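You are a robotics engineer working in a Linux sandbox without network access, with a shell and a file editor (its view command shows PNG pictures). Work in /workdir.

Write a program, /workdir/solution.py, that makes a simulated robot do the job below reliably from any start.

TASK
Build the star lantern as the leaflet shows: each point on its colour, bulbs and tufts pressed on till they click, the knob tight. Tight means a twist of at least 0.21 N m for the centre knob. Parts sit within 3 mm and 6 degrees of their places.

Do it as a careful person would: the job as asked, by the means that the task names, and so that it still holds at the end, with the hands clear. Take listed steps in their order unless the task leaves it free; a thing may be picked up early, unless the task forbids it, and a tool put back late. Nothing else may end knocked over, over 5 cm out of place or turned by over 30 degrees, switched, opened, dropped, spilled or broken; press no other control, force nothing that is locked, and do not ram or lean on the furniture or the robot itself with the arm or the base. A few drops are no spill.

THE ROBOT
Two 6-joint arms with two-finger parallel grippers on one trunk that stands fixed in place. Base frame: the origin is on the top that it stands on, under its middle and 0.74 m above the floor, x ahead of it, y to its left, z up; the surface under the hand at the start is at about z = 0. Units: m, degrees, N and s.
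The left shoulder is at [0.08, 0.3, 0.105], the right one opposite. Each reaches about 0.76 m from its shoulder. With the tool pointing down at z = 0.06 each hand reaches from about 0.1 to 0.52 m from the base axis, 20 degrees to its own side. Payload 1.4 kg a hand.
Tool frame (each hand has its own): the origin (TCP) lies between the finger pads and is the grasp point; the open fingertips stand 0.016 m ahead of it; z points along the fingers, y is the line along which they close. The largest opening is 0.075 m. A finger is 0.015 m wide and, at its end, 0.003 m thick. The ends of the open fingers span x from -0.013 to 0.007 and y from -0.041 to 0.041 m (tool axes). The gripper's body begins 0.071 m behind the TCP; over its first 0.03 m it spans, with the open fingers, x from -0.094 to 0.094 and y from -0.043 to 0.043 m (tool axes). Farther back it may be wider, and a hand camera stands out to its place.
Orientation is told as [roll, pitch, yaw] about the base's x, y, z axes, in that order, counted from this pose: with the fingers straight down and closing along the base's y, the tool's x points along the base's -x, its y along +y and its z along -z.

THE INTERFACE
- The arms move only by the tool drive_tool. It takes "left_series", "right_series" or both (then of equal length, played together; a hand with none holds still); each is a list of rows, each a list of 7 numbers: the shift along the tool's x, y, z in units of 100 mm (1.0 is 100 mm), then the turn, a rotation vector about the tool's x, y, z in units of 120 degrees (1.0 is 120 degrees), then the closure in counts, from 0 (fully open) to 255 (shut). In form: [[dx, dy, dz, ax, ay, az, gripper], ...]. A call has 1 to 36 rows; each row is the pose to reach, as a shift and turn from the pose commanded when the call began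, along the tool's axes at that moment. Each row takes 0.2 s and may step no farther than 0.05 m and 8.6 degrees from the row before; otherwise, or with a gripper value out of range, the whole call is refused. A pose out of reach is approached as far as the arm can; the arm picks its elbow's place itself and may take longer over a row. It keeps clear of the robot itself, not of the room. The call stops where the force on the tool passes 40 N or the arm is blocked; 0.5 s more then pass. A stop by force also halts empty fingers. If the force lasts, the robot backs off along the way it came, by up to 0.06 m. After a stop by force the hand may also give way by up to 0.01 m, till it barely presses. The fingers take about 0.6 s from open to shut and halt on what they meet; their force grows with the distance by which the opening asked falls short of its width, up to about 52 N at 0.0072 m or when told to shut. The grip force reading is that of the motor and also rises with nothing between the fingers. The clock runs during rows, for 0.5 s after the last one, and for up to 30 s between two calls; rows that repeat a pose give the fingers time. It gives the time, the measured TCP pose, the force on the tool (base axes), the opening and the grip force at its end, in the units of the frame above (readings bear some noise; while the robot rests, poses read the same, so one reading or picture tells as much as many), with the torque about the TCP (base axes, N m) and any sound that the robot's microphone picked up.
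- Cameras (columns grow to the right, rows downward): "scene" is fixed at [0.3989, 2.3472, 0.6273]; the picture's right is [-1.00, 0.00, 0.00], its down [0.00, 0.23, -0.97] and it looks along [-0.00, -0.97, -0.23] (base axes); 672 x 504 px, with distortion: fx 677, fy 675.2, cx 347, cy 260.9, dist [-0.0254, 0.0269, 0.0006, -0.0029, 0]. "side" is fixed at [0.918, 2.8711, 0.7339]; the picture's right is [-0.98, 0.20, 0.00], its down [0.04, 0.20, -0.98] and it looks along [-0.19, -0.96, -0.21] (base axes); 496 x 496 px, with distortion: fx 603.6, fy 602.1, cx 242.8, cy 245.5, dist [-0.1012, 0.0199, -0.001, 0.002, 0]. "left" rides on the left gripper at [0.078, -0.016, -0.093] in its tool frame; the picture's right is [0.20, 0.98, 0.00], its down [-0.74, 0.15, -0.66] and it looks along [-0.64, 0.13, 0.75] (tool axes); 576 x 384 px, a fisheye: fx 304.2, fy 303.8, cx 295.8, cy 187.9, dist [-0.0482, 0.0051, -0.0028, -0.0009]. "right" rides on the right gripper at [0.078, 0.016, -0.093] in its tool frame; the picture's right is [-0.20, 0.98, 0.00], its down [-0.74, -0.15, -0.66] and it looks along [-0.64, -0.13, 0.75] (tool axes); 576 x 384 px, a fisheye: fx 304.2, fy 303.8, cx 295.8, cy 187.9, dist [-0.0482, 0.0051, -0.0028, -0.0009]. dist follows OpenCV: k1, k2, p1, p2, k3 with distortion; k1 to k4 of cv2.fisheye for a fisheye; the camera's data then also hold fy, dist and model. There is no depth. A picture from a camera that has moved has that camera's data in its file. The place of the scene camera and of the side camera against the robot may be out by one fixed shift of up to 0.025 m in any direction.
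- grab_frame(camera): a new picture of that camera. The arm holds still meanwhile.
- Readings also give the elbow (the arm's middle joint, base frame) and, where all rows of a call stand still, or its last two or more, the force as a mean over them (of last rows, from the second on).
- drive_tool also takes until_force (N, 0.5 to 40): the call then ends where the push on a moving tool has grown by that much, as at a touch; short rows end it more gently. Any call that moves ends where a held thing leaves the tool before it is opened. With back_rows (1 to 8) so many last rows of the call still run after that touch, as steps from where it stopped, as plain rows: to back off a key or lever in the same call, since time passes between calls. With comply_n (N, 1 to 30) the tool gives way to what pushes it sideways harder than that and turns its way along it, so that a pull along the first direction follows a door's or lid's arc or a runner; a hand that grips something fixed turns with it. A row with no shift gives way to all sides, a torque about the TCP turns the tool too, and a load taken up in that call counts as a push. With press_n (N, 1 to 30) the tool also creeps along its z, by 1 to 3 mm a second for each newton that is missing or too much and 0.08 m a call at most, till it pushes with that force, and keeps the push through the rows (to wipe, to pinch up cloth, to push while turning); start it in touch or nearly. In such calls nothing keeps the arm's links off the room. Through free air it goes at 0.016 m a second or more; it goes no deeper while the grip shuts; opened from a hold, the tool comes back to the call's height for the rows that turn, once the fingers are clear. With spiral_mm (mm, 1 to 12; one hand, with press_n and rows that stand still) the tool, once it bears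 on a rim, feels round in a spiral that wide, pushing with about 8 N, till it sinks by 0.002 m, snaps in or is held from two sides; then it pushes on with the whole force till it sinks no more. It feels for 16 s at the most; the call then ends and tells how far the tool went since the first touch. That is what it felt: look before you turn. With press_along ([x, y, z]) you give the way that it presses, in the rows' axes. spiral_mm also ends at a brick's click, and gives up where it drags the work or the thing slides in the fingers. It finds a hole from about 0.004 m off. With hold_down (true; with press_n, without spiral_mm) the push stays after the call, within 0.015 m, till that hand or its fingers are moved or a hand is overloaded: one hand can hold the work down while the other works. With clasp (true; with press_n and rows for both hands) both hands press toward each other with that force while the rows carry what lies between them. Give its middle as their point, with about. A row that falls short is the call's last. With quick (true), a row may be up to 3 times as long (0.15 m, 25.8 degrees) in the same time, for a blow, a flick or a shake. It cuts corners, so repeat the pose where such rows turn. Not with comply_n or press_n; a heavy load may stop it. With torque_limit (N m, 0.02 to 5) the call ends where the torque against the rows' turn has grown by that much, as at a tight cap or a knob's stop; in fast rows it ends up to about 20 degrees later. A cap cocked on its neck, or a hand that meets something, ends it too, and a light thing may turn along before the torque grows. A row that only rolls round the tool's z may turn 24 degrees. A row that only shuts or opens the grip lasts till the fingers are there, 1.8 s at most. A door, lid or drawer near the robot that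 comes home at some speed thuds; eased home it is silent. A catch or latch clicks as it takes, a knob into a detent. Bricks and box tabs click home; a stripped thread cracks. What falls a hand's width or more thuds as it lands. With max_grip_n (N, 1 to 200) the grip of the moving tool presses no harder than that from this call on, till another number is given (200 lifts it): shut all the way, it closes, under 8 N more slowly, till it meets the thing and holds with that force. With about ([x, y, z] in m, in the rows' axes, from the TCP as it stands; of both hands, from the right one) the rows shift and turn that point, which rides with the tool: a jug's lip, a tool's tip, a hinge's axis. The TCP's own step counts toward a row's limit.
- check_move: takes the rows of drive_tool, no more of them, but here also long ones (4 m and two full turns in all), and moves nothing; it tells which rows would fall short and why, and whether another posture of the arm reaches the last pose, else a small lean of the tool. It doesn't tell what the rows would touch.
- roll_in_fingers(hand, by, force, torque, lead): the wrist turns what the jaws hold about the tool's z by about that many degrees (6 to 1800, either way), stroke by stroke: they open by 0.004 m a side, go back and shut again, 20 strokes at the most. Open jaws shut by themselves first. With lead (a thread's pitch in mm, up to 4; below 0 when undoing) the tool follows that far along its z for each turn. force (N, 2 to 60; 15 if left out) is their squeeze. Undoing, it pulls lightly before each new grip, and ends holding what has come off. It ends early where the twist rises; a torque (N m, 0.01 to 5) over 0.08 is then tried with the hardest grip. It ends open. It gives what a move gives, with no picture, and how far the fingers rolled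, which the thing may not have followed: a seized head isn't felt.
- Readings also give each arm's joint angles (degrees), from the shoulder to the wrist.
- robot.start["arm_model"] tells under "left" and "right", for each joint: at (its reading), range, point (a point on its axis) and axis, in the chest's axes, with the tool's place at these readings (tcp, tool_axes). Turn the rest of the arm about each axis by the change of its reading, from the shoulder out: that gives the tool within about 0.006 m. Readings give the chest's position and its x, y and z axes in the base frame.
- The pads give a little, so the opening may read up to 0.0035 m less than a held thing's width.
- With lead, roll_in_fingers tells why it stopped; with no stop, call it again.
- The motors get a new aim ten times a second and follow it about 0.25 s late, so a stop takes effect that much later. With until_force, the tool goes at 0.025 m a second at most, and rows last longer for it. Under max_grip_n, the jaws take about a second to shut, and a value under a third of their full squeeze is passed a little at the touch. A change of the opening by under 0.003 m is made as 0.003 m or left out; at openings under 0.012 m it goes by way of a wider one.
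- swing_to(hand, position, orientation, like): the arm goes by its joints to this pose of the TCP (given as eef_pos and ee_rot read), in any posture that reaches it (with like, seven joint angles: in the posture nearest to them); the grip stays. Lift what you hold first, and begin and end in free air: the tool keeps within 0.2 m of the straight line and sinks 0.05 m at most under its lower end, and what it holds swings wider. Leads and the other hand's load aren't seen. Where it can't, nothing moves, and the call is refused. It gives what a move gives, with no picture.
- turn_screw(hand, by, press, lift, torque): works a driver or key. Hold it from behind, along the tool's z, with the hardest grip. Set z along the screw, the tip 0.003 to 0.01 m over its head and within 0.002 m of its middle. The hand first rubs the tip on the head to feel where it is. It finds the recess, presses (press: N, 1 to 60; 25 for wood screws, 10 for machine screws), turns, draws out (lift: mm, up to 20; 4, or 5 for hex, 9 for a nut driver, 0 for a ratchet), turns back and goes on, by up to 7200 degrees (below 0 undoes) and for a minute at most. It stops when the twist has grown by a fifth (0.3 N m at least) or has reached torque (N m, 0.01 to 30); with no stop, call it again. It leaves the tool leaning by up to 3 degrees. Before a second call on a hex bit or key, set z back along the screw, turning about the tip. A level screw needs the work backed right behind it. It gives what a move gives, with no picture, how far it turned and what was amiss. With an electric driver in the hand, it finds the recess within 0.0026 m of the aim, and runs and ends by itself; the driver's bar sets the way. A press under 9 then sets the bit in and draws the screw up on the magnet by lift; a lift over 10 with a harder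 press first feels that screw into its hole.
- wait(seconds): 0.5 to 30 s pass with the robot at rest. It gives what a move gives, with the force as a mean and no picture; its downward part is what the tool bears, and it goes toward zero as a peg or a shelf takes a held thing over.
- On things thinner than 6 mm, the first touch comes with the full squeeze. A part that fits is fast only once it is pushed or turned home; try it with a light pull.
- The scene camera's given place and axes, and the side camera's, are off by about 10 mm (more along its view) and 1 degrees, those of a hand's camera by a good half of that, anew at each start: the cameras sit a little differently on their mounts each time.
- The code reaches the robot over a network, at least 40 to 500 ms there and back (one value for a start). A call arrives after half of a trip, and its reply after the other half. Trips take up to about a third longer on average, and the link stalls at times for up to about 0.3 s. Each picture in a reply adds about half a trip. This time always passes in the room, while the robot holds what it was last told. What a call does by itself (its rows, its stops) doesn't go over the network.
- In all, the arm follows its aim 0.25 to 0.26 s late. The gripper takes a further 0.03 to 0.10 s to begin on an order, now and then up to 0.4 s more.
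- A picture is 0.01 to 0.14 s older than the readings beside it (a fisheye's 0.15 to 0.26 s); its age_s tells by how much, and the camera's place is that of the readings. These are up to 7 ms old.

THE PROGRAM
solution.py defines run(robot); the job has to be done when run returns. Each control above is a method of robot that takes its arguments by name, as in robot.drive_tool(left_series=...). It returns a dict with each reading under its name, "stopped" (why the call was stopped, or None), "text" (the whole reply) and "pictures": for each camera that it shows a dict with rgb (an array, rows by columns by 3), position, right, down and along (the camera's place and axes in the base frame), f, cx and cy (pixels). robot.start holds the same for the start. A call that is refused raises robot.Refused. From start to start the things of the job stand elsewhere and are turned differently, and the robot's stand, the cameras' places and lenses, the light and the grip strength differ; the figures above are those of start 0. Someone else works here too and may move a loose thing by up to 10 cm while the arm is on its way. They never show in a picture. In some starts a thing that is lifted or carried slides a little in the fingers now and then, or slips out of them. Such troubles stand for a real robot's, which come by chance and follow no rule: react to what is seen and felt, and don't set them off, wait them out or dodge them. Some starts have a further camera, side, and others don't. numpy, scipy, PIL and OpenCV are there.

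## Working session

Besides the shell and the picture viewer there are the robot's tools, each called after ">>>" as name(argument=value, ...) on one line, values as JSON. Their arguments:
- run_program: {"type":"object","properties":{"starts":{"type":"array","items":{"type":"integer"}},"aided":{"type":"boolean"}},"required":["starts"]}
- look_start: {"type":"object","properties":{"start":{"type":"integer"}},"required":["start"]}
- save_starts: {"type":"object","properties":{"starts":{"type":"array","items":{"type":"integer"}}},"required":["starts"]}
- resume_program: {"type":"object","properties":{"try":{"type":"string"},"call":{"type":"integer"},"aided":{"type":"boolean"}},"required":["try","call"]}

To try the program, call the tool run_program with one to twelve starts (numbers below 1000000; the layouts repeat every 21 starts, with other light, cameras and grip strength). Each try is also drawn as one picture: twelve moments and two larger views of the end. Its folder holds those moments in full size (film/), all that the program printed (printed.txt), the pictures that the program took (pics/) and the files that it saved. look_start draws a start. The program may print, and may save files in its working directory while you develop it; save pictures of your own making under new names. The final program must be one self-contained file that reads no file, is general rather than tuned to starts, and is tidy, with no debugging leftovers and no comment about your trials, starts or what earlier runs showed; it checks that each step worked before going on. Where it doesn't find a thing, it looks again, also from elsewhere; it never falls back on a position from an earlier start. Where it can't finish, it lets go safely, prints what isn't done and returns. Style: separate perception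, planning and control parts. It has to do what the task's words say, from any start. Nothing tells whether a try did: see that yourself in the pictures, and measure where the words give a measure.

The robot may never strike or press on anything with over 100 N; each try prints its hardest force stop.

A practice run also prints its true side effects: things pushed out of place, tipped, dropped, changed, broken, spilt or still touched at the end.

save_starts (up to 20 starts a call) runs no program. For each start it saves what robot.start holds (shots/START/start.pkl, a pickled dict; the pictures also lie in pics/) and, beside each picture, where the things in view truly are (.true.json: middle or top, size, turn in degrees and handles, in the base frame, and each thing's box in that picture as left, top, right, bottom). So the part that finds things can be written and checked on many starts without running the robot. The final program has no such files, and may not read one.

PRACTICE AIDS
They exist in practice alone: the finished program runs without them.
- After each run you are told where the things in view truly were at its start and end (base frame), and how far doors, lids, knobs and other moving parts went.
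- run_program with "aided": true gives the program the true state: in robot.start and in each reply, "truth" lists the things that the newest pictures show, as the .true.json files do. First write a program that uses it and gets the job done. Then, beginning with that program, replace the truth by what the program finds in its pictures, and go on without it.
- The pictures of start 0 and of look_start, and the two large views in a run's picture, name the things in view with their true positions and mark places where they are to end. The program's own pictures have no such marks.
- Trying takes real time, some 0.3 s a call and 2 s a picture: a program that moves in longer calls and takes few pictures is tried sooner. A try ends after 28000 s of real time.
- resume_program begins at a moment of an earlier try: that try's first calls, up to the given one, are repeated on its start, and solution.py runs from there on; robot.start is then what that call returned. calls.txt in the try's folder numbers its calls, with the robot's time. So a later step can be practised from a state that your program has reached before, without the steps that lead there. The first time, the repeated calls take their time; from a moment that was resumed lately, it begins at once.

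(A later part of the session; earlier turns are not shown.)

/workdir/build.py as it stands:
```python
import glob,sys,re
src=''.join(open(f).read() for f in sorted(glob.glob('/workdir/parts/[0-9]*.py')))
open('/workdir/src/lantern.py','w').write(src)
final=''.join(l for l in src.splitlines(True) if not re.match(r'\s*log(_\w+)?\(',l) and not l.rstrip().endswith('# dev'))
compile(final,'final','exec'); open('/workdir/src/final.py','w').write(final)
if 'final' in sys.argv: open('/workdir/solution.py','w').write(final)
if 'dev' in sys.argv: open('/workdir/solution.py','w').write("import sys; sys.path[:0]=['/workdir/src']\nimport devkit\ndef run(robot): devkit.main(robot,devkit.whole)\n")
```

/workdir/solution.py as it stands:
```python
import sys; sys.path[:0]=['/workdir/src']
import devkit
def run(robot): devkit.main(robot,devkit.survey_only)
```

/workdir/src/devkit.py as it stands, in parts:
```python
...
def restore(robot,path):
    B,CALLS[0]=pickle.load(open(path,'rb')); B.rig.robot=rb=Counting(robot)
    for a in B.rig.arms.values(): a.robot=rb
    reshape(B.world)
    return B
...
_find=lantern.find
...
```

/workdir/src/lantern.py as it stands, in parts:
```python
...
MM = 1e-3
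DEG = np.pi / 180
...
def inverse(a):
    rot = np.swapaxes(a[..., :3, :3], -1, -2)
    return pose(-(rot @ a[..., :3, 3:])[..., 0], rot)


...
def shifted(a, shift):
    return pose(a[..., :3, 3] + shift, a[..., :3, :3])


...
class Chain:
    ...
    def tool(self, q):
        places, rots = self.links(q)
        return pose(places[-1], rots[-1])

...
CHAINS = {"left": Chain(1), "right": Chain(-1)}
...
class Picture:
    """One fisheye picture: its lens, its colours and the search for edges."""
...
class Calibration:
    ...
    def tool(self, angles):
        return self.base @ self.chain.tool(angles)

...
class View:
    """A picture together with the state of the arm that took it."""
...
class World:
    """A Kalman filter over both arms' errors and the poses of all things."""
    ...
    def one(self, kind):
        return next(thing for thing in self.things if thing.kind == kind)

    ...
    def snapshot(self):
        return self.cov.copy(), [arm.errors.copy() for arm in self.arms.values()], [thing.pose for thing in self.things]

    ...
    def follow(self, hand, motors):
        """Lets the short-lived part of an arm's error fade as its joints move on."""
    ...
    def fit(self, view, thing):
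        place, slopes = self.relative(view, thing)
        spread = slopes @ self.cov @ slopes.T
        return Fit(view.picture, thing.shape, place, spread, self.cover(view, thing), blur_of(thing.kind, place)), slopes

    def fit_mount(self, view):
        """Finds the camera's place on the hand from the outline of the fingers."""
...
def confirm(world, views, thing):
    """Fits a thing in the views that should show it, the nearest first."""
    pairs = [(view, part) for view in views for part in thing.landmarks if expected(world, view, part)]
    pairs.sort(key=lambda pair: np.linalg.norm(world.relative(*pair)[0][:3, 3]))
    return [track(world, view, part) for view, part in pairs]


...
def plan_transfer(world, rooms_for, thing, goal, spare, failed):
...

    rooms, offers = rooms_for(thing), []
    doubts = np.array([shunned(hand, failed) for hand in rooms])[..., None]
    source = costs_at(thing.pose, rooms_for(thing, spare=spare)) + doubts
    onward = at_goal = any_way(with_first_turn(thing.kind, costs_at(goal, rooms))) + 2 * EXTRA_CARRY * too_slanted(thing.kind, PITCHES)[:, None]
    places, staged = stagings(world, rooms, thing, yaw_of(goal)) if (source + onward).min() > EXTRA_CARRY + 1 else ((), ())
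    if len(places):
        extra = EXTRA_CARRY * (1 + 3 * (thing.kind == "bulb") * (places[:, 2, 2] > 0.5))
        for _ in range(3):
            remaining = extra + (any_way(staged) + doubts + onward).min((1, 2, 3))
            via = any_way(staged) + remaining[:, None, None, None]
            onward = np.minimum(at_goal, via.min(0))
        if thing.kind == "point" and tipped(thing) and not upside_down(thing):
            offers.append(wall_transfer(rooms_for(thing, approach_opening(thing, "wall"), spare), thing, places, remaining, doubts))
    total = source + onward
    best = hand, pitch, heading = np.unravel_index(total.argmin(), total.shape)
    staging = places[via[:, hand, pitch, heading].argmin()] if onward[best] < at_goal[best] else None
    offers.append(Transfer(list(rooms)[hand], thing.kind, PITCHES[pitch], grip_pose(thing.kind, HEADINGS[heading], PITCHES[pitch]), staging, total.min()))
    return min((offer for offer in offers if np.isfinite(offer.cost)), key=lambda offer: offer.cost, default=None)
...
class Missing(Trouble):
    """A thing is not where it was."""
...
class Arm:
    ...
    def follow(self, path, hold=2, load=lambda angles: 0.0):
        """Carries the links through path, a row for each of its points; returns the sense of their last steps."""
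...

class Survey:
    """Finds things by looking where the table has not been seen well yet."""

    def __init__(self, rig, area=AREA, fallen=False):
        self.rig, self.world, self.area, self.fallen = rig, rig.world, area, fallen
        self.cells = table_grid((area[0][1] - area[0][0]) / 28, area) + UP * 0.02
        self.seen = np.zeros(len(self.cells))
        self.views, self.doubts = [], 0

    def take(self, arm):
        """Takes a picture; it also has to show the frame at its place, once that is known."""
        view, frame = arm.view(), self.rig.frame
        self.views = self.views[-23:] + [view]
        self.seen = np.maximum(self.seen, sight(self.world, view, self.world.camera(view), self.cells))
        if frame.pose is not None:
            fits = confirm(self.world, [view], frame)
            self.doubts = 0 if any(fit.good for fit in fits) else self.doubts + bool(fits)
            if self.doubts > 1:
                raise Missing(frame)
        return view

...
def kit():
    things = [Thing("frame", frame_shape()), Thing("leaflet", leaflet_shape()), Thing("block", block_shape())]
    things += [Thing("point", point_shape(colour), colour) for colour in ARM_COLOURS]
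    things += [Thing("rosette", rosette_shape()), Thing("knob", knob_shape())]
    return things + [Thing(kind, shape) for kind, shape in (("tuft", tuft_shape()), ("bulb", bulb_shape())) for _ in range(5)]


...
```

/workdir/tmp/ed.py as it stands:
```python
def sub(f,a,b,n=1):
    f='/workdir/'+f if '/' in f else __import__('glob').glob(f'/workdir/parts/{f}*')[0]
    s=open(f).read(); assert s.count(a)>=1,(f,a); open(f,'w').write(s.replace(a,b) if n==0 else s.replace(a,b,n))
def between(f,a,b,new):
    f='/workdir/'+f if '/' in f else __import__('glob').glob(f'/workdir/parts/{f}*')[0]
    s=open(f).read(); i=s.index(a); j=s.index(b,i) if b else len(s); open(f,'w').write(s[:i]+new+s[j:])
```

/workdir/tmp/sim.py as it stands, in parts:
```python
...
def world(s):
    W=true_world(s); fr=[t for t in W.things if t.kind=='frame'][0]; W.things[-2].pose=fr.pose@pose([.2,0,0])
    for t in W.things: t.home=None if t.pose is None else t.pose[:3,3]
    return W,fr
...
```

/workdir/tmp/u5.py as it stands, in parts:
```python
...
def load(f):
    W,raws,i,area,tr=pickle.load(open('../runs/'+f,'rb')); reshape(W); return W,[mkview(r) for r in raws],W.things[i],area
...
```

>>> run_program(starts=[316,256,313,337,317,318,320,325,331,334,329,319])

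```text
start 316: the program ran to its end; ended at 157 s after 53 calls; force stops 0; side effects: none; picture: runs/059_start316/film.png
truly, at the start (base frame, m): star frame middle [0.51, -0.065, 0.039], turned -179.0 degrees; red star point middle [0.786, -0.045, 0.032], turned 0.0 degrees; yellow star point middle [0.284, -0.149, 0.032], turned -86.0 degrees; green star point middle [0.765, -0.179, 0.032], turned 1.0 degrees; blue star point middle [0.741, 0.077, 0.032], turned 0.0 degrees; white star point middle [0.179, -0.225, 0.032], turned -96.0 degrees; centre rosette middle [0.066, -0.129, 0.009], turned 170.0 degrees; lantern bulb middle [0.313, 0.097, 0.022], turned 158.0 degrees; lantern bulb middle [0.274, 0.113, 0.022], turned 158.0 degrees; lantern bulb middle [0.236, 0.129, 0.022], turned 158.0 degrees; lantern bulb middle [0.197, 0.145, 0.022], turned 158.0 degrees; lantern bulb middle [0.158, 0.161, 0.022], turned 158.0 degrees; tinsel tuft middle [0.298, 0.024, 0.014], turned -151.0 degrees; tinsel tuft middle [0.234, 0.016, 0.014], turned -176.0 degrees; tinsel tuft middle [0.153, 0.041, 0.014], turned 168.0 degrees; tinsel tuft middle [0.154, -0.052, 0.014], turned 166.0 degrees
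truly, at the end (base frame, m): star frame middle [0.51, -0.065, 0.039], turned -179.0 degrees; red star point middle [0.786, -0.045, 0.032], turned 0.0 degrees; yellow star point middle [0.284, -0.149, 0.032], turned -86.0 degrees; green star point middle [0.765, -0.179, 0.032], turned 1.0 degrees; blue star point middle [0.741, 0.077, 0.032], turned 0.0 degrees; white star point middle [0.179, -0.225, 0.032], turned -96.0 degrees; centre rosette middle [0.066, -0.129, 0.009], turned 170.0 degrees; lantern bulb middle [0.313, 0.097, 0.022], turned 158.0 degrees; lantern bulb middle [0.274, 0.113, 0.022], turned 158.0 degrees; lantern bulb middle [0.236, 0.129, 0.022], turned 158.0 degrees; lantern bulb middle [0.197, 0.145, 0.022], turned 158.0 degrees; lantern bulb middle [0.158, 0.161, 0.022], turned 158.0 degrees; tinsel tuft middle [0.298, 0.024, 0.014], turned -151.0 degrees; tinsel tuft middle [0.234, 0.016, 0.014], turned -176.0 degrees; tinsel tuft middle [0.153, 0.041, 0.014], turned 168.0 degrees; tinsel tuft middle [0.154, -0.052, 0.014], turned 166.0 degrees

start 256: the program ran to its end; ended at 275 s after 94 calls; force stops 0; side effects: none; picture: runs/059_start256/film.png
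truly, at the start (base frame, m): star frame middle [0.489, 0.174, 0.039], turned -137.0 degrees; red star point middle [0.648, 0.372, 0.032], turned 53.0 degrees; yellow star point middle [0.339, -0.039, 0.032], turned -41.0 degrees; green star point middle [0.755, 0.302, 0.032], turned 54.0 degrees; blue star point middle [0.421, 0.486, 0.032], turned 47.0 degrees; white star point middle [0.294, -0.148, 0.032], turned -43.0 degrees; centre rosette middle [0.185, -0.205, 0.009], turned -138.0 degrees; lantern bulb middle [0.176, 0.214, 0.022], turned -142.0 degrees; lantern bulb middle [0.143, 0.188, 0.022], turned -142.0 degrees; lantern bulb middle [0.109, 0.162, 0.022], turned -142.0 degrees; lantern bulb middle [0.076, 0.136, 0.022], turned -142.0 degrees; lantern bulb middle [0.043, 0.11, 0.022], turned -142.0 degrees; tinsel tuft middle [0.303, 0.095, 0.014], turned -104.0 degrees; tinsel tuft middle [0.192, 0.057, 0.014], turned -141.0 degrees; tinsel tuft middle [0.243, 0.02, 0.014], turned -109.0 degrees; tinsel tuft middle [0.121, 0.057, 0.014], turned -144.0 degrees
truly, at the end (base frame, m): star frame middle [0.489, 0.174, 0.039], turned -137.0 degrees; red star point middle [0.648, 0.372, 0.032], turned 53.0 degrees; yellow star point middle [0.339, -0.039, 0.032], turned -41.0 degrees; green star point middle [0.755, 0.302, 0.032], turned 54.0 degrees; blue star point middle [0.421, 0.486, 0.032], turned 47.0 degrees; white star point middle [0.294, -0.148, 0.032], turned -43.0 degrees; centre rosette middle [0.185, -0.205, 0.009], turned -138.0 degrees; lantern bulb middle [0.176, 0.214, 0.022], turned -142.0 degrees; lantern bulb middle [0.143, 0.188, 0.022], turned -142.0 degrees; lantern bulb middle [0.109, 0.162, 0.022], turned -142.0 degrees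; lantern bulb middle [0.076, 0.136, 0.022], turned -142.0 degrees; lantern bulb middle [0.043, 0.11, 0.022], turned -142.0 degrees; tinsel tuft middle [0.303, 0.095, 0.014], turned -104.0 degrees; tinsel tuft middle [0.192, 0.057, 0.014], turned -141.0 degrees; tinsel tuft middle [0.243, 0.02, 0.014], turned -109.0 degrees; tinsel tuft middle [0.121, 0.057, 0.014], turned -144.0 degrees

start 313: the program ran to its end; ended at 174 s after 57 calls; force stops 0; side effects: none; picture: runs/059_start313/film.png
truly, at the start (base frame, m): star frame middle [0.501, -0.072, 0.039], turned -178.0 degrees; red star point middle [0.8, -0.033, 0.032], turned 5.0 degrees; yellow star point middle [0.273, -0.143, 0.032], turned -101.0 degrees; green star point middle [0.752, -0.177, 0.032], turned 12.0 degrees; blue star point middle [0.729, 0.172, 0.032], turned 2.0 degrees; white star point middle [0.153, -0.136, 0.032], turned -98.0 degrees; centre rosette middle [-0.001, -0.12, 0.009], turned -160.0 degrees; lantern bulb middle [0.252, 0.166, 0.022], turned -158.0 degrees; tinsel tuft middle [0.422, 0.123, 0.014], turned -155.0 degrees; tinsel tuft middle [0.312, -0.017, 0.014], turned 154.0 degrees; tinsel tuft middle [0.197, 0.045, 0.014], turned 163.0 degrees; tinsel tuft middle [0.125, 0.047, 0.014], turned -167.0 degrees; tinsel tuft middle [0.093, -0.024, 0.014], turned -168.0 degrees; lantern leaflet middle [0.51, -0.362, 0.133], turned 179.0 degrees; bulb block middle [0.175, 0.134, 0.008], turned -158.0 degrees
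truly, at the end (base frame, m): star frame middle [0.501, -0.072, 0.039], turned -178.0 degrees; red star point middle [0.8, -0.033, 0.032], turned 5.0 degrees; yellow star point middle [0.273, -0.143, 0.032], turned -101.0 degrees; green star point middle [0.752, -0.177, 0.032], turned 12.0 degrees; blue star point middle [0.729, 0.172, 0.032], turned 2.0 degrees; white star point middle [0.153, -0.136, 0.032], turned -98.0 degrees; centre rosette middle [-0.001, -0.12, 0.009], turned -160.0 degrees; lantern bulb middle [0.252, 0.166, 0.022], turned -158.0 degrees; lantern bulb middle [0.175, 0.134, 0.022], turned -158.0 degrees; lantern bulb middle [0.136, 0.118, 0.022], turned -158.0 degrees; lantern bulb middle [0.097, 0.102, 0.022], turned -158.0 degrees; tinsel tuft middle [0.422, 0.123, 0.014], turned -155.0 degrees; tinsel tuft middle [0.312, -0.017, 0.014], turned 154.0 degrees; tinsel tuft middle [0.197, 0.045, 0.014], turned 163.0 degrees; tinsel tuft middle [0.125, 0.047, 0.014], turned -167.0 degrees; tinsel tuft middle [0.093, -0.024, 0.014], turned -168.0 degrees

start 337: the program ran to its end; ended at 144 s after 53 calls; force stops 0; side effects: none; picture: runs/059_start337/film.png
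truly, at the start (base frame, m): star frame middle [0.51, -0.065, 0.039], turned -179.0 degrees; red star point middle [0.786, -0.045, 0.032], turned 0.0 degrees; yellow star point middle [0.284, -0.149, 0.032], turned -86.0 degrees; green star point middle [0.765, -0.179, 0.032], turned 1.0 degrees; blue star point middle [0.741, 0.077, 0.032], turned 0.0 degrees; white star point middle [0.179, -0.225, 0.032], turned -96.0 degrees; centre rosette middle [0.066, -0.129, 0.009], turned 170.0 degrees; lantern bulb middle [0.313, 0.097, 0.022], turned 158.0 degrees; lantern bulb middle [0.274, 0.113, 0.022], turned 158.0 degrees; lantern bulb middle [0.236, 0.129, 0.022], turned 158.0 degrees; tinsel tuft middle [0.298, 0.024, 0.014], turned -151.0 degrees; tinsel tuft middle [0.234, 0.016, 0.014], turned -176.0 degrees; tinsel tuft middle [0.153, 0.041, 0.014], turned 168.0 degrees; tinsel tuft middle [0.154, -0.052, 0.014], turned 166.0 degrees; tinsel tuft middle [0.044, 0.071, 0.014], turned -166.0 degrees; lantern leaflet middle [0.529, -0.352, 0.133], turned -179.0 degrees
truly, at the end (base frame, m): star frame middle [0.51, -0.065, 0.039], turned -179.0 degrees; red star point middle [0.786, -0.045, 0.032], turned 0.0 degrees; yellow star point middle [0.284, -0.149, 0.032], turned -86.0 degrees; green star point middle [0.765, -0.179, 0.032], turned 1.0 degrees; blue star point middle [0.741, 0.077, 0.032], turned 0.0 degrees; white star point middle [0.179, -0.225, 0.032], turned -96.0 degrees; centre rosette middle [0.066, -0.129, 0.009], turned 170.0 degrees; lantern bulb middle [0.313, 0.097, 0.022], turned 158.0 degrees; lantern bulb middle [0.274, 0.113, 0.022], turned 158.0 degrees; lantern bulb middle [0.236, 0.129, 0.022], turned 158.0 degrees;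 lantern bulb middle [0.197, 0.145, 0.022], turned 158.0 degrees; lantern bulb middle [0.158, 0.161, 0.022], turned 158.0 degrees; tinsel tuft middle [0.298, 0.024, 0.014], turned -151.0 degrees; tinsel tuft middle [0.234, 0.016, 0.014], turned -176.0 degrees; tinsel tuft middle [0.153, 0.041, 0.014], turned 168.0 degrees; tinsel tuft middle [0.154, -0.052, 0.014], turned 166.0 degrees

start 317: the program ran to its end; ended at 302 s after 95 calls; force stops 0; side effects: none; picture: runs/059_start317/film.png
truly, at the start (base frame, m): star frame middle [0.475, 0.17, 0.039], turned -130.0 degrees; red star point middle [0.644, 0.362, 0.032], turned 40.0 degrees; yellow star point middle [0.36, -0.051, 0.032], turned -39.0 degrees; green star point middle [0.744, 0.295, 0.032], turned 54.0 degrees; blue star point middle [0.546, 0.474, 0.032], turned 44.0 degrees; white star point middle [0.299, -0.149, 0.032], turned -41.0 degrees; centre rosette middle [0.217, -0.249, 0.009], turned -120.0 degrees; lantern bulb middle [0.211, 0.133, 0.022], turned -159.0 degrees; lantern bulb middle [0.172, 0.118, 0.022], turned -159.0 degrees; lantern bulb middle [0.133, 0.103, 0.022], turned -159.0 degrees; lantern bulb middle [0.094, 0.087, 0.022], turned -159.0 degrees; lantern bulb middle [0.055, 0.072, 0.022], turned -159.0 degrees; tinsel tuft middle [0.272, 0.061, 0.014], turned -153.0 degrees; tinsel tuft middle [0.245, 0.004, 0.014], turned -136.0 degrees; tinsel tuft middle [0.193, -0.019, 0.014], turned -122.0 degrees; tinsel tuft middle [0.233, -0.064, 0.014], turned -99.0 degrees
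truly, at the end (base frame, m): star frame middle [0.475, 0.17, 0.039], turned -130.0 degrees; red star point middle [0.644, 0.362, 0.032], turned 40.0 degrees; yellow star point middle [0.36, -0.051, 0.032], turned -39.0 degrees; green star point middle [0.744, 0.295, 0.032], turned 54.0 degrees; blue star point middle [0.546, 0.474, 0.032], turned 44.0 degrees; white star point middle [0.299, -0.149, 0.032], turned -41.0 degrees; centre rosette middle [0.217, -0.249, 0.009], turned -120.0 degrees; lantern bulb middle [0.211, 0.133, 0.022], turned -159.0 degrees; lantern bulb middle [0.172, 0.118, 0.022], turned -159.0 degrees; lantern bulb middle [0.133, 0.103, 0.022], turned -159.0 degrees; lantern bulb middle [0.094, 0.087, 0.022], turned -159.0 degrees; lantern bulb middle [0.055, 0.072, 0.022], turned -159.0 degrees; tinsel tuft middle [0.272, 0.061, 0.014], turned -153.0 degrees; tinsel tuft middle [0.245, 0.004, 0.014], turned -136.0 degrees; tinsel tuft middle [0.193, -0.019, 0.014], turned -122.0 degrees; tinsel tuft middle [0.233, -0.064, 0.014], turned -99.0 degrees

start 318: the program ran to its end; ended at 221 s after 73 calls; force stops 0; side effects: none; picture: runs/059_start318/film.png
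truly, at the start (base frame, m): star frame middle [0.477, 0.171, 0.039], turned -131.0 degrees; red star point middle [0.636, 0.372, 0.032], turned 54.0 degrees; yellow star point middle [0.356, -0.035, 0.032], turned -34.0 degrees; green star point middle [0.773, 0.258, 0.032], turned 47.0 degrees; blue star point middle [0.562, 0.464, 0.032], turned 54.0 degrees; white star point middle [0.279, -0.119, 0.032], turned -42.0 degrees; centre rosette middle [0.2, -0.263, 0.009], turned -104.0 degrees; lantern bulb middle [0.225, 0.082, 0.022], turned -143.0 degrees; lantern bulb middle [0.192, 0.057, 0.022], turned -143.0 degrees; lantern bulb middle [0.158, 0.032, 0.022], turned -143.0 degrees; lantern bulb middle [0.124, 0.007, 0.022], turned -143.0 degrees; lantern bulb middle [0.091, -0.018, 0.022], turned -143.0 degrees; tinsel tuft middle [0.27, 0.244, 0.014], turned -122.0 degrees; tinsel tuft middle [0.265, 0.052, 0.014], turned -143.0 degrees; tinsel tuft middle [0.146, 0.112, 0.014], turned -120.0 degrees; tinsel tuft middle [0.184, -0.035, 0.014], turned -122.0 degrees
truly, at the end (base frame, m): star frame middle [0.477, 0.171, 0.039], turned -131.0 degrees; red star point middle [0.636, 0.372, 0.032], turned 54.0 degrees; yellow star point middle [0.356, -0.035, 0.032], turned -34.0 degrees; green star point middle [0.773, 0.258, 0.032], turned 47.0 degrees; blue star point middle [0.562, 0.464, 0.032], turned 54.0 degrees; white star point middle [0.279, -0.119, 0.032], turned -42.0 degrees; centre rosette middle [0.2, -0.263, 0.009], turned -104.0 degrees; lantern bulb middle [0.225, 0.082, 0.022], turned -143.0 degrees; lantern bulb middle [0.192, 0.057, 0.022], turned -143.0 degrees; lantern bulb middle [0.158, 0.032, 0.022], turned -143.0 degrees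; lantern bulb middle [0.124, 0.007, 0.022], turned -143.0 degrees; lantern bulb middle [0.091, -0.018, 0.022], turned -143.0 degrees; tinsel tuft middle [0.27, 0.244, 0.014], turned -122.0 degrees; tinsel tuft middle [0.265, 0.052, 0.014], turned -143.0 degrees; tinsel tuft middle [0.146, 0.112, 0.014], turned -120.0 degrees; tinsel tuft middle [0.184, -0.035, 0.014], turned -122.0 degrees

start 320: the program ran to its end; ended at 209 s after 62 calls; force stops 0; side effects: none; picture: runs/059_start320/film.png
truly, at the start (base frame, m): star frame middle [0.36, 0.282, 0.039], turned -91.0 degrees; red star point middle [0.341, 0.603, 0.032], turned 78.0 degrees; yellow star point middle [0.466, 0.063, 0.032], turned -3.0 degrees; green star point middle [0.456, 0.603, 0.032], turned 98.0 degrees; blue star point middle [0.195, 0.527, 0.032], turned 103.0 degrees; white star point middle [0.518, -0.057, 0.032], turned 2.0 degrees; centre rosette middle [0.397, -0.169, 0.009], turned -98.0 degrees; lantern bulb middle [0.157, 0.079, 0.022], turned -109.0 degrees; lantern bulb middle [0.129, 0.0, 0.022], turned -109.0 degrees; tinsel tuft middle [0.264, 0.081, 0.014], turned -95.0 degrees; tinsel tuft middle [0.358, 0.092, 0.014], turned -112.0 degrees; tinsel tuft middle [0.387, -0.046, 0.014], turned -99.0 degrees; tinsel tuft middle [0.269, 0.033, 0.014], turned -87.0 degrees; tinsel tuft middle [0.216, -0.012, 0.014], turned -124.0 degrees; centre knob middle [0.247, -0.073, 0.011], turned -76.0 degrees; lantern leaflet middle [0.645, 0.369, 0.133], turned -86.0 degrees
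truly, at the end (base frame, m): star frame middle [0.36, 0.282, 0.039], turned -91.0 degrees; red star point middle [0.341, 0.603, 0.032], turned 78.0 degrees; yellow star point middle [0.466, 0.063, 0.032], turned -3.0 degrees; green star point middle [0.456, 0.603, 0.032], turned 98.0 degrees; blue star point middle [0.195, 0.527, 0.032], turned 103.0 degrees; white star point middle [0.518, -0.057, 0.032], turned 2.0 degrees; centre rosette middle [0.397, -0.169, 0.009], turned -98.0 degrees; lantern bulb middle [0.157, 0.079, 0.022], turned -109.0 degrees; lantern bulb middle [0.143, 0.04, 0.022], turned -109.0 degrees; lantern bulb middle [0.129, 0.0, 0.022], turned -109.0 degrees; lantern bulb middle [0.115, -0.04, 0.022], turned -109.0 degrees; lantern bulb middle [0.102, -0.079, 0.022], turned -109.0 degrees; tinsel tuft middle [0.264, 0.081, 0.014], turned -95.0 degrees; tinsel tuft middle [0.358, 0.092, 0.014], turned -112.0 degrees; tinsel tuft middle [0.387, -0.046, 0.014], turned -99.0 degrees; tinsel tuft middle [0.269, 0.033, 0.014], turned -87.0 degrees

start 325: the program ran to its end; ended at 169 s after 58 calls; force stops 0; side effects: none; picture: runs/059_start325/film.png
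truly, at the start (base frame, m): star frame middle [0.292, 0.361, 0.039], turned -85.0 degrees; red star point middle [0.295, 0.608, 0.032], turned 95.0 degrees; yellow star point middle [0.389, 0.116, 0.032], turned -10.0 degrees; green star point middle [0.436, 0.617, 0.032], turned 87.0 degrees; blue star point middle [0.188, 0.663, 0.032], turned 97.0 degrees; white star point middle [0.424, -0.004, 0.032], turned -3.0 degrees; centre rosette middle [0.404, -0.122, 0.009], turned -119.0 degrees; lantern bulb middle [0.082, 0.134, 0.022], turned -75.0 degrees; lantern bulb middle [0.093, 0.094, 0.022], turned -75.0 degrees; lantern bulb middle [0.104, 0.053, 0.022], turned -75.0 degrees; lantern bulb middle [0.114, 0.013, 0.022], turned -75.0 degrees; lantern bulb middle [0.125, -0.028, 0.022], turned -75.0 degrees; tinsel tuft middle [0.23, 0.142, 0.014], turned -64.0 degrees; tinsel tuft middle [0.289, 0.152, 0.014], turned -87.0 degrees; tinsel tuft middle [0.221, 0.083, 0.014], turned -97.0 degrees; tinsel tuft middle [0.254, -0.089, 0.014], turned -63.0 degrees
truly, at the end (base frame, m): star frame middle [0.292, 0.361, 0.039], turned -85.0 degrees; red star point middle [0.295, 0.608, 0.032], turned 95.0 degrees; yellow star point middle [0.389, 0.116, 0.032], turned -10.0 degrees; green star point middle [0.436, 0.617, 0.032], turned 87.0 degrees; blue star point middle [0.188, 0.663, 0.032], turned 97.0 degrees; white star point middle [0.424, -0.004, 0.032], turned -3.0 degrees; centre rosette middle [0.404, -0.122, 0.009], turned -119.0 degrees; lantern bulb middle [0.082, 0.134, 0.022], turned -75.0 degrees; lantern bulb middle [0.093, 0.094, 0.022], turned -75.0 degrees; lantern bulb middle [0.104, 0.053, 0.022], turned -75.0 degrees; lantern bulb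 middle [0.114, 0.013, 0.022], turned -75.0 degrees; lantern bulb middle [0.125, -0.028, 0.022], turned -75.0 degrees; tinsel tuft middle [0.23, 0.142, 0.014], turned -64.0 degrees; tinsel tuft middle [0.289, 0.152, 0.014], turned -87.0 degrees; tinsel tuft middle [0.221, 0.083, 0.014], turned -97.0 degrees; tinsel tuft middle [0.238, 0.013, 0.014], turned -100.0 degrees

start 331: the program ran to its end; ended at 147 s after 53 calls; force stops 0; side effects: none; picture: runs/059_start331/film.png
truly, at the start (base frame, m): star frame middle [0.482, -0.041, 0.039], turned 179.0 degrees; red star point middle [0.789, -0.043, 0.032], turned 5.0 degrees; yellow star point middle [0.265, -0.116, 0.032], turned -98.0 degrees; green star point middle [0.761, -0.168, 0.032], turned -3.0 degrees; blue star point middle [0.757, 0.083, 0.032], turned -2.0 degrees; white star point middle [0.146, -0.122, 0.032], turned -91.0 degrees; centre rosette middle [0.038, -0.117, 0.009], turned 169.0 degrees; lantern bulb middle [0.357, 0.162, 0.022], turned 163.0 degrees; lantern bulb middle [0.317, 0.175, 0.022], turned 163.0 degrees; lantern bulb middle [0.277, 0.187, 0.022], turned 163.0 degrees; lantern bulb middle [0.236, 0.2, 0.022], turned 163.0 degrees; lantern bulb middle [0.196, 0.212, 0.022], turned 163.0 degrees; tinsel tuft middle [0.286, 0.031, 0.014], turned 165.0 degrees; tinsel tuft middle [0.23, 0.052, 0.014], turned -167.0 degrees; tinsel tuft middle [0.222, 0.005, 0.014], turned 171.0 degrees; tinsel tuft middle [0.172, 0.094, 0.014], turned -155.0 degrees
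truly, at the end (base frame, m): star frame middle [0.482, -0.041, 0.039], turned 179.0 degrees; red star point middle [0.789, -0.043, 0.032], turned 5.0 degrees; yellow star point middle [0.265, -0.116, 0.032], turned -98.0 degrees; green star point middle [0.761, -0.168, 0.032], turned -3.0 degrees; blue star point middle [0.757, 0.083, 0.032], turned -2.0 degrees; white star point middle [0.146, -0.122, 0.032], turned -91.0 degrees; centre rosette middle [0.038, -0.117, 0.009], turned 169.0 degrees; lantern bulb middle [0.357, 0.162, 0.022], turned 163.0 degrees; lantern bulb middle [0.317, 0.175, 0.022], turned 163.0 degrees; lantern bulb middle [0.277, 0.187, 0.022], turned 163.0 degrees; lantern bulb middle [0.236, 0.2, 0.022], turned 163.0 degrees; lantern bulb middle [0.196, 0.212, 0.022], turned 163.0 degrees; tinsel tuft middle [0.286, 0.031, 0.014], turned 165.0 degrees; tinsel tuft middle [0.23, 0.052, 0.014], turned -167.0 degrees; tinsel tuft middle [0.222, 0.005, 0.014], turned 171.0 degrees; lantern leaflet middle [0.533, -0.336, 0.133], turned 179.0 degrees

start 334: the program ran to its end; ended at 243 s after 70 calls; force stops 0; side effects: none; picture: runs/059_start334/film.png
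truly, at the start (base frame, m): star frame middle [0.501, -0.072, 0.039], turned -178.0 degrees; red star point middle [0.8, -0.033, 0.032], turned 5.0 degrees; yellow star point middle [0.273, -0.143, 0.032], turned -101.0 degrees; green star point middle [0.752, -0.177, 0.032], turned 12.0 degrees; blue star point middle [0.729, 0.172, 0.032], turned 2.0 degrees; white star point middle [0.153, -0.136, 0.032], turned -98.0 degrees; centre rosette middle [-0.001, -0.12, 0.009], turned -160.0 degrees; tinsel tuft middle [0.422, 0.123, 0.014], turned -155.0 degrees; tinsel tuft middle [0.312, -0.017, 0.014], turned 154.0 degrees; centre knob middle [0.029, 0.119, 0.011], turned -149.0 degrees; lantern leaflet middle [0.51, -0.362, 0.133], turned 179.0 degrees; bulb block middle [0.175, 0.134, 0.008], turned -158.0 degrees
truly, at the end (base frame, m): star frame middle [0.556, -0.091, 0.039], turned -179.0 degrees; red star point middle [0.8, -0.033, 0.032], turned 5.0 degrees; yellow star point middle [0.273, -0.143, 0.032], turned -101.0 degrees; green star point middle [0.752, -0.177, 0.032], turned 12.0 degrees; blue star point middle [0.729, 0.172, 0.032], turned 2.0 degrees; white star point middle [0.153, -0.136, 0.032], turned -98.0 degrees; centre rosette middle [-0.001, -0.12, 0.009], turned -160.0 degrees; lantern bulb middle [0.252, 0.166, 0.022], turned -158.0 degrees; lantern bulb middle [0.136, 0.118, 0.022], turned -158.0 degrees; tinsel tuft middle [0.422, 0.123, 0.014], turned -155.0 degrees; tinsel tuft middle [0.312, -0.017, 0.014], turned 154.0 degrees; tinsel tuft middle [0.197, 0.045, 0.014], turned 163.0 degrees; tinsel tuft middle [0.125, 0.047, 0.014], turned -167.0 degrees; centre knob middle [0.029, 0.119, 0.011], turned -149.0 degrees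; bulb block middle [0.175, 0.134, 0.008], turned -158.0 degrees; lantern leaflet middle [0.51, -0.362, 0.133], turned 179.0 degrees

start 329: the program ran to its end; ended at 200 s after 62 calls; force stops 0; side effects: none; picture: runs/059_start329/film.png
truly, at the start (base frame, m): star frame middle [0.298, 0.363, 0.039], turned -91.0 degrees; red star point middle [0.29, 0.613, 0.032], turned 96.0 degrees; yellow star point middle [0.389, 0.147, 0.032], turned -1.0 degrees; green star point middle [0.458, 0.635, 0.032], turned 69.0 degrees; blue star point middle [0.171, 0.614, 0.032], turned 103.0 degrees; white star point middle [0.356, 0.019, 0.032], turned 0.0 degrees; centre rosette middle [0.406, -0.125, 0.009], turned -73.0 degrees; lantern bulb middle [0.114, 0.145, 0.022], turned -83.0 degrees; lantern bulb middle [0.119, 0.103, 0.022], turned -83.0 degrees; lantern bulb middle [0.124, 0.061, 0.022], turned -83.0 degrees; lantern bulb middle [0.129, 0.019, 0.022], turned -83.0 degrees; lantern bulb middle [0.133, -0.022, 0.022], turned -83.0 degrees; tinsel tuft middle [0.265, 0.181, 0.014], turned -91.0 degrees; tinsel tuft middle [0.248, 0.113, 0.014], turned -111.0 degrees; tinsel tuft middle [0.245, 0.023, 0.014], turned -78.0 degrees; tinsel tuft middle [0.215, -0.029, 0.014], turned -107.0 degrees
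truly, at the end (base frame, m): star frame middle [0.298, 0.363, 0.039], turned -91.0 degrees; red star point middle [0.29, 0.613, 0.032], turned 96.0 degrees; yellow star point middle [0.389, 0.147, 0.032], turned -1.0 degrees; green star point middle [0.458, 0.635, 0.032], turned 69.0 degrees; blue star point middle [0.171, 0.614, 0.032], turned 103.0 degrees; white star point middle [0.356, 0.019, 0.032], turned 0.0 degrees; centre rosette middle [0.406, -0.125, 0.009], turned -73.0 degrees; lantern bulb middle [0.114, 0.145, 0.022], turned -83.0 degrees; lantern bulb middle [0.119, 0.103, 0.022], turned -83.0 degrees; lantern bulb middle [0.124, 0.061, 0.022], turned -83.0 degrees; lantern bulb middle [0.129, 0.019, 0.022], turned -83.0 degrees; lantern bulb middle [0.133, -0.022, 0.022], turned -83.0 degrees; tinsel tuft middle [0.265, 0.181, 0.014], turned -91.0 degrees; tinsel tuft middle [0.248, 0.113, 0.014], turned -111.0 degrees; tinsel tuft middle [0.245, 0.023, 0.014], turned -78.0 degrees; tinsel tuft middle [0.215, -0.029, 0.014], turned -107.0 degrees

start 319: the program ran to its end; ended at 157 s after 54 calls; force stops 0; side effects: none; picture: runs/059_start319/film.png
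truly, at the start (base frame, m): star frame middle [0.489, 0.174, 0.039], turned -137.0 degrees; red star point middle [0.648, 0.372, 0.032], turned 53.0 degrees; yellow star point middle [0.339, -0.039, 0.032], turned -41.0 degrees; green star point middle [0.755, 0.302, 0.032], turned 54.0 degrees; blue star point middle [0.421, 0.486, 0.032], turned 47.0 degrees; white star point middle [0.294, -0.148, 0.032], turned -43.0 degrees; centre rosette middle [0.185, -0.205, 0.009], turned -138.0 degrees; lantern bulb middle [0.176, 0.214, 0.022], turned -142.0 degrees; lantern bulb middle [0.143, 0.188, 0.022], turned -142.0 degrees; lantern bulb middle [0.109, 0.162, 0.022], turned -142.0 degrees; lantern bulb middle [0.076, 0.136, 0.022], turned -142.0 degrees; lantern bulb middle [0.043, 0.11, 0.022], turned -142.0 degrees; tinsel tuft middle [0.303, 0.095, 0.014], turned -104.0 degrees; tinsel tuft middle [0.192, 0.057, 0.014], turned -141.0 degrees; tinsel tuft middle [0.243, 0.02, 0.014], turned -109.0 degrees; tinsel tuft middle [0.121, 0.057, 0.014], turned -144.0 degrees
truly, at the end (base frame, m): star frame middle [0.489, 0.174, 0.039], turned -137.0 degrees; red star point middle [0.648, 0.372, 0.032], turned 53.0 degrees; yellow star point middle [0.339, -0.039, 0.032], turned -41.0 degrees; green star point middle [0.755, 0.302, 0.032], turned 54.0 degrees; blue star point middle [0.421, 0.486, 0.032], turned 47.0 degrees; white star point middle [0.294, -0.148, 0.032], turned -43.0 degrees; centre rosette middle [0.185, -0.205, 0.009], turned -138.0 degrees; lantern bulb middle [0.176, 0.214, 0.022], turned -142.0 degrees; lantern bulb middle [0.143, 0.188, 0.022], turned -142.0 degrees; lantern bulb middle [0.109, 0.162, 0.022], turned -142.0 degrees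; lantern bulb middle [0.076, 0.136, 0.022], turned -142.0 degrees; lantern bulb middle [0.043, 0.11, 0.022], turned -142.0 degrees; tinsel tuft middle [0.303, 0.095, 0.014], turned -104.0 degrees; tinsel tuft middle [0.192, 0.057, 0.014], turned -141.0 degrees; tinsel tuft middle [0.243, 0.02, 0.014], turned -109.0 degrees; tinsel tuft middle [0.121, 0.057, 0.014], turned -144.0 degrees
```

```bash
cd /workdir; for d in runs/059_*; do echo "$(basename $d): $(grep 'fit #.* frame\|moved' $d/log.txt | sed -E 's/.*good([01]) m([0-9.]+) .* s([0-9]+) .*/\1:\3/; s/.*moved.*/MOVED/' | sed 's/^1://' | tr '\n' ' ')"; grep SURVEY $d/log.txt | cut -c1-200; done
```

```text
059_start256: 1 5 2 3 10 1 3 1 5 2 4 0 5 2 4 2 6 
SURVEY leaflet [ 0.2  -0.02] 1, red  1, whit 2, blue 0, gree 1, yell 1, rose 1, knob 999, tuft 1, tuft 2, tuft 1, tuft 1, tuft 2, bulb 1, bulb 1, bulb 0, bulb MISSING, bulb MISSING
059_start313: 3 1 1 8 0:0 23 15 2 4 3 3 8 4 1 2 1 
SURVEY leaflet [0.2  0.01] -3, red  2, whit 3, blue 1, gree 2, yell 2, rose 4, knob 999, tuft 2, tuft 1, tuft 2, tuft 2, tuft 76, bulb 3, bulb 3, bulb 3, bulb 3, bulb 4
059_start316: 2 5 1 2 5 3 4 8 2 2 3 4 6 7 3 
SURVEY leaflet [0.2  0.01] 0, red  1, whit 1, blue 1, gree 1, yell 1, rose 1, knob 1, tuft 0, tuft 1, tuft 1, tuft 1, tuft 113, bulb 42, bulb 0, bulb 1, bulb 1, bulb 1
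059_start317: 2 3 5 4 14 1 19 7 10 2 13 8 2 1 1 5 5 1 
SURVEY leaflet [ 0.21 -0.  ] -4, red  1, whit 3, blue 1, gree 1, yell 2, rose 4, knob 999, tuft 1, tuft 2, tuft 1, tuft 68, tuft 2, bulb 0, bulb 1, bulb 1, bulb 1, bulb 1
059_start318: 7 2 3 3 1 1 3 6 2 2 1 1 4 2 0 
SURVEY leaflet [ 0.2  -0.05] -6, red  1, whit 2, blue 1, gree 1, yell 2, rose 6, knob 999, tuft 1, tuft 1, tuft 1, tuft 111, tuft 1, bulb 1, bulb 1, bulb 1, bulb 1, bulb 1
059_start319: 1 3 1 0 11 2 2 1 4 1 1 2 2 2 
SURVEY leaflet [ 0.2  -0.01] 1, red  1, whit 1, blue 1, gree 1, yell 1, rose 1, knob 999, tuft 1, tuft 0, tuft 1, tuft 1, tuft 1, bulb 1, bulb 1, bulb 43, bulb 0, bulb 0
059_start320: 6 16 9 1 1 2 2 3 1 6 1 0 2 9 2 
SURVEY leaflet [0.2 0.1] 5, red  4, whit 3, blue 4, gree 4, yell 2, rose 3, knob 999, tuft 1, tuft 1, tuft 2, tuft 2, tuft 3, bulb 1, bulb 43, bulb 3, bulb 3, bulb 2
059_start325: 11 4 7 12 5 6 6 3 4 8 1 3 6 2 
SURVEY leaflet [0.23 0.03] -5, red  2, whit 1, blue 1, gree 1, yell 1, rose 2, knob 2, tuft 2, tuft 2, tuft 2, tuft 2, tuft 2, bulb 999, bulb 999, bulb 999, bulb 999, bulb 999
059_start329: 6 7 4 4 1 3 1 1 19 2 2 5 2 
SURVEY leaflet [ 0.2  -0.07] 5, red  2, whit 1, blue 1, gree 2, yell 1, rose 2, knob 999, tuft 0, tuft 1, tuft 0, tuft 1, tuft 2, bulb 1, bulb 43, bulb 41, bulb 127, bulb 85
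059_start331: 4 4 3 1 3 3 6 2 2 1 5 2 
SURVEY leaflet [0.21 0.05] 1, red  2, whit 2, blue 1, gree 1, yell 2, rose 3, knob 999, tuft 71, tuft 3, tuft 2, tuft 2, tuft 2, bulb 1, bulb 1, bulb 1, bulb 1, bulb 1
059_start334: 2 0:4 0:1 MOVED 5 4 1 8 10 2 2 1 2 4 4 4 0 4 
SURVEY leaflet [ 0.18 -0.05] 0, red  62, whit 56, blue 63, gree 57, yell 56, rose 56, knob 999, tuft 60, tuft 63, tuft 109, tuft 21, tuft 60, bulb 36, bulb 60, bulb 36, bulb 36, bulb 34
059_start337: 13 16 6 11 9 4 5 3 3 2 3 5 
SURVEY leaflet [0.2  0.02] 0, red  1, whit 1, blue 1, gree 1, yell 1, rose 2, knob 1, tuft 1, tuft 1, tuft 0, tuft 113, tuft 0, bulb 1, bulb 1, bulb 1, bulb 1, bulb 42
```

```bash
cd /workdir/tmp && python - <<'E'
from ed import *
sub('67','''            if self.doubts > 1:
                raise Missing(frame)''','''            if self.doubts > 1 or any(fit.good and fit.strain > MOST_STRAIN for fit in fits):
                raise Missing(frame)''')
sub('67','''class Survey:''','''# A fit that strains the estimate by more than this (chi squared) means that the frame has been moved.
MOST_STRAIN = 60


class Survey:''')
E
cd /workdir && python build.py dev && cat > tmp/u20.py <<'E'
import sys; sys.path[:0]=['/workdir/src','/workdir/tmp']
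import devkit,pickle,glob,copy; from lantern import *
devkit.QUIET[0]=1
def mk(r): return View(r[0],Picture(r[1]),r[2],r[3],r[4])
def play(W,V,k0,shift=None):
    fr=W.one('frame'); doubts=0; states=[]; top=0
    if shift is not None: fr.pose=shifted(fr.pose,shift)
    for k in range(k0,len(V)):
        if shift is None: states.append(copy.deepcopy(W.snapshot())+(dict(W.last_motors),))
        v=V[k]; v.mask=None; W.follow(v.hand,v.motors); fits=confirm(W,[v],fr)
        doubts=0 if any(f.good for f in fits) else doubts+bool(fits)
        top=max([top]+[f.strain for f in fits if f.good])
        if doubts>1 or top>60: return k,states,top
    return None,states,top
rng=np.random.default_rng(0)
for run in sys.argv[1:]:
    V=[mk(r) for r in pickle.load(open(f'/workdir/runs/059_start{run}/survey.pkl','rb'))][:24]
    W=World(kit()); fr=W.one('frame')
    for v in V[:2]: W.fit_mount(v)
    for k0 in (1,0,2,3,4,5):
        if devkit._find(W,[V[k0]],[fr]): break
    k0=max(k0+1,2); base,S,top=play(W,V,k0)
    Q=np.array([[0,30,60,60,0,0],[30,20,80,70,0,0],[-40,40,50,50,10,30]])*DEG
    def tools(): return np.array([(inverse(fr.pose)@W.arms[h].tool(q+W.arms[h].errors[6:12]))[:3,3] for h in CHAINS for q in Q])
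    ref=tools(); print(run,'first',k0,base,round(top),''.join(v.hand[0] for v in V))
    for size in (10,20,40,80):
        out=[]
        for i in (0,1,2,3,4,5,6,8,10):
            s=copy.deepcopy(S[i]); W.restore(s[:3]); W.last_motors=s[3]; a=rng.uniform(0,7)
            k,_,top=play(W,V,k0+i,size*MM*np.array([np.cos(a),np.sin(a),0]))
            out.append(f'+{k-k0-i}' if k is not None else f'[{np.linalg.norm(tools()-ref,axis=1).max()*1000:.1f}mm s{top:.0f}]')
        print('  ',size,*out,flush=True)
E
cd tmp && (timeout 560 python u20.py 316 317 320 > u20a.txt & timeout 560 python u20.py 331 337 319 > u20b.txt; wait); cat u20a.txt u20b.txt
```

```text
316 first 2 None 8 lrllllrrrrllrrllrlllrlr
   10 +11 +7 +0 +5 +3 +1 +1 +2 +1
   20 +5 +1 +1 +1 +1 +1 +1 +1 +1
   40 +5 +1 +1 +1 +1 +1 +1 +1 +1
   80 +5 +1 +1 +1 +1 +1 +1 +1 +1
317 first 2 None 14 lrllllrrrrllrrlrlllllrll
   10 +0 +2 +1 +6 +5 +4 +3 +1 +1
   20 +0 +1 +1 +6 +5 +0 +1 +1 +1
   40 +1 +1 +1 +6 +5 +1 +1 +1 +1
   80 +1 +1 +1 +1 +5 +1 +1 +1 +1
320 first 2 None 18 lrllllrrrrllrrlrlrllrlrr
   10 [18.5mm s58] +1 +0 +6 +5 +0 +0 +1 +1
   20 +1 +1 +1 +6 +5 +2 +1 +1 +1
   40 +1 +1 +1 +6 +5 +1 +1 +1 +1
   80 +1 +1 +1 +6 +5 +1 +1 +1 +1
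331 first 2 None 6 lrllllrrrrllrrllrrllrlr
   10 +4 +3 +0 +6 +2 +0 +1 +3 +1
   20 +4 +1 +1 +1 +0 +1 +1 +1 +1
   40 +5 +1 +1 +1 +1 +1 +1 +1 +1
   80 +5 +1 +1 +1 +1 +1 +1 +1 +1
337 first 2 None 27 lrllllrrrrllrrlrlrlrlrr
   10 +3 +1 +1 +0 +5 +1 +0 +1 +1
   20 +0 [25.4mm s51] +1 +6 +5 +1 +1 +1 +1
   40 +1 +1 +1 +6 +5 +1 +1 +1 +1
   80 +1 +1 +1 +1 +5 +1 +1 +1 +1
319 first 2 None 4 lrllllrrrrllrrlrllllrrl
   10 +0 +0 +1 +6 +5 +1 +3 +1 +1
   20 +0 +1 +1 +6 +5 +1 +3 +1 +1
   40 +1 +1 +1 +6 +5 +1 +1 +1 +1
   80 +1 +1 +1 +6 +5 +1 +1 +1 +1
```

```bash
cd /workdir/tmp && python - <<'E'
from ed import *
sub('67','fit.strain > MOST_STRAIN','fit.strain > self.most_strain')
sub('67','''# A fit that strains the estimate by more than this (chi squared) means that the frame has been moved.
MOST_STRAIN = 60
''','''# How hard a picture of the frame may strain the estimate (chi squared) before the frame counts as moved, try by try.
MOST_STRAINS = (40, 60, 100)
''')
sub('67','''        self.views, self.doubts = [], 0
''','''        self.views, self.doubts, self.most_strain = [], 0, np.inf
''')
sub('67','''    for _ in range(3):
        blank = rig.world.snapshot()
''','''    for most_strain in MOST_STRAINS:
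        blank, survey.most_strain = rig.world.snapshot(), most_strain
''')
E
cd /workdir && python build.py dev && grep "find bulb\|find tuft\|find knob" runs/059_start256/log.txt runs/059_start317/log.txt runs/059_start318/log.txt | cut -c1-150; grep "find bulb" runs/05[2358]_*/log.txt | grep False | cut -c1-130 | head -30
```

```text
runs/059_start256/log.txt:   find knob 23 views  True [0.04 0.04 0.03] 2s
runs/059_start256/log.txt:   find tuft 23 views  True [0.18 0.17 0.16 0.15 0.15 0.15 0.14] 3s
runs/059_start256/log.txt:   find bulb 23 views  False [ 0.17  0.16 -0.11 -0.75 -1.   -1.   -1.  ] 4s
runs/059_start256/log.txt:   find bulb 24 views  False [-1. -1. -1. -1. -1.] 4s
runs/059_start256/log.txt:   find bulb 24 views  False [-1. -1. -1. -1. -1.] 4s
runs/059_start256/log.txt:   find bulb 24 views  False [ 0.15 -1.   -1.   -1.   -1.  ] 3s
runs/059_start256/log.txt:   find bulb 24 views  False [-1. -1. -1. -1.] 4s
runs/059_start317/log.txt:   find knob 23 views  False [-0.14 -0.14 -0.14] 3s
runs/059_start317/log.txt:   find tuft 23 views  True [0.19 0.18 0.17 0.15 0.14 0.1  0.09] 4s
runs/059_start317/log.txt:   find bulb 23 views  True [ 0.2   0.16  0.12  0.1   0.02 -0.65 -0.7 ] 4s
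runs/059_start317/log.txt:   find knob 24 views  False [-0.08 -0.08 -0.08] 3s
runs/059_start317/log.txt:   find knob 24 views  False [-0.08 -0.08 -0.08] 2s
runs/059_start317/log.txt:   find knob 24 views  False [-0.04 -0.04 -0.87] 2s
runs/059_start317/log.txt:   find knob 24 views  True [ 0.06  0.06 -0.73] 3s
runs/059_start318/log.txt:   find knob 23 views  True [ 0.11 -0.8  -0.91] 3s
runs/059_start318/log.txt:   find tuft 23 views  True [0.2  0.2  0.17 0.16 0.14 0.14 0.1 ] 3s
runs/059_start318/log.txt:   find bulb 23 views  False [ 0.24  0.16  0.15  0.04 -1.   -1.   -1.  ] 4s
runs/059_start318/log.txt:   find bulb 24 views  False [-1. -1. -1.] 3s
runs/059_start318/log.txt:   find bulb 24 views  True [ 0.12 -1.   -1.  ] 4s
runs/052_start233/log.txt:   find bulb 4 views [array([ 254., -275.,   14.,   90.])] False [ 0.02 -0.03 -0.04 -0.04] 15s
runs/052_start233/log.txt:   find bulb 4 views [] False [] 0s
runs/052_start233/log.txt:   find bulb 12 views [] False [-0.16 -0.16 -0.16 -0.18] 61s
runs/052_start240/log.txt:   find bulb 21 views  False [ 0.19  0.16  0.11 -0.68 -0.7  -1.   -1.  ] 5s
runs/053_start255/log.txt:   find bulb 21 views  False [ 0.18  0.05  0.03 -1.   -1.   -1.   -1.  ] 4s
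runs/053_start258/log.txt:   find bulb 21 views  False [ 0.16  0.07  0.07  0.06 -0.07 -0.14 -0.75] 5s
runs/053_start259/log.txt:   find bulb 21 views  False [ 0.2   0.18  0.15  0.04 -1.   -1.   -1.  ] 5s
runs/053_start259/log.txt:   find bulb 4 views [] False [-0.14 -0.62 -0.64] 17s
runs/053_start259/log.txt:   find bulb 8 views [] False [-0.13 -0.15 -0.15] 34s
runs/053_start263/log.txt:   find bulb 21 views  False [ 0.16  0.16 -0.68 -0.78 -0.82 -0.86 -0.98] 4s
runs/055_start282/log.txt:   find bulb 21 views  False [ 0.26  0.2   0.2  -0.84 -0.89 -0.91 -0.91] 4s
runs/055_start282/log.txt:   find bulb 24 views  False [ 0.16 -0.67 -0.85 -0.91] 5s
runs/055_start282/log.txt:   find bulb 24 views  False [-0.74 -0.82 -0.86] 4s
runs/055_start287/log.txt:   find bulb 21 views  False [ 0.22  0.19  0.18  0.18 -0.6  -0.75 -0.76] 5s
runs/055_start289/log.txt:   find bulb 21 views  False [ 0.2   0.16  0.16  0.15 -0.06 -0.1  -0.66] 5s
runs/055_start310/log.txt:   find bulb 21 views  False [ 0.18  0.17  0.14 -0.   -0.88 -0.89 -0.89] 5s
runs/058_start320/log.txt:   find bulb 21 views  False [ 0.18 -0.7  -0.71 -0.77 -0.78 -0.85 -1.  ] 5s
runs/058_start325/log.txt:   find bulb 24 views  False [ 0.22  0.19  0.17  0.09 -0.7  -0.73 -0.73] 4s
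runs/058_start329/log.txt:   find bulb 21 views  False [ 0.22  0.19  0.17  0.14 -0.65 -0.68 -0.72] 5s
runs/058_start329/log.txt:   find bulb 24 views  False [-0.7  -0.79 -0.8 ] 4s
```

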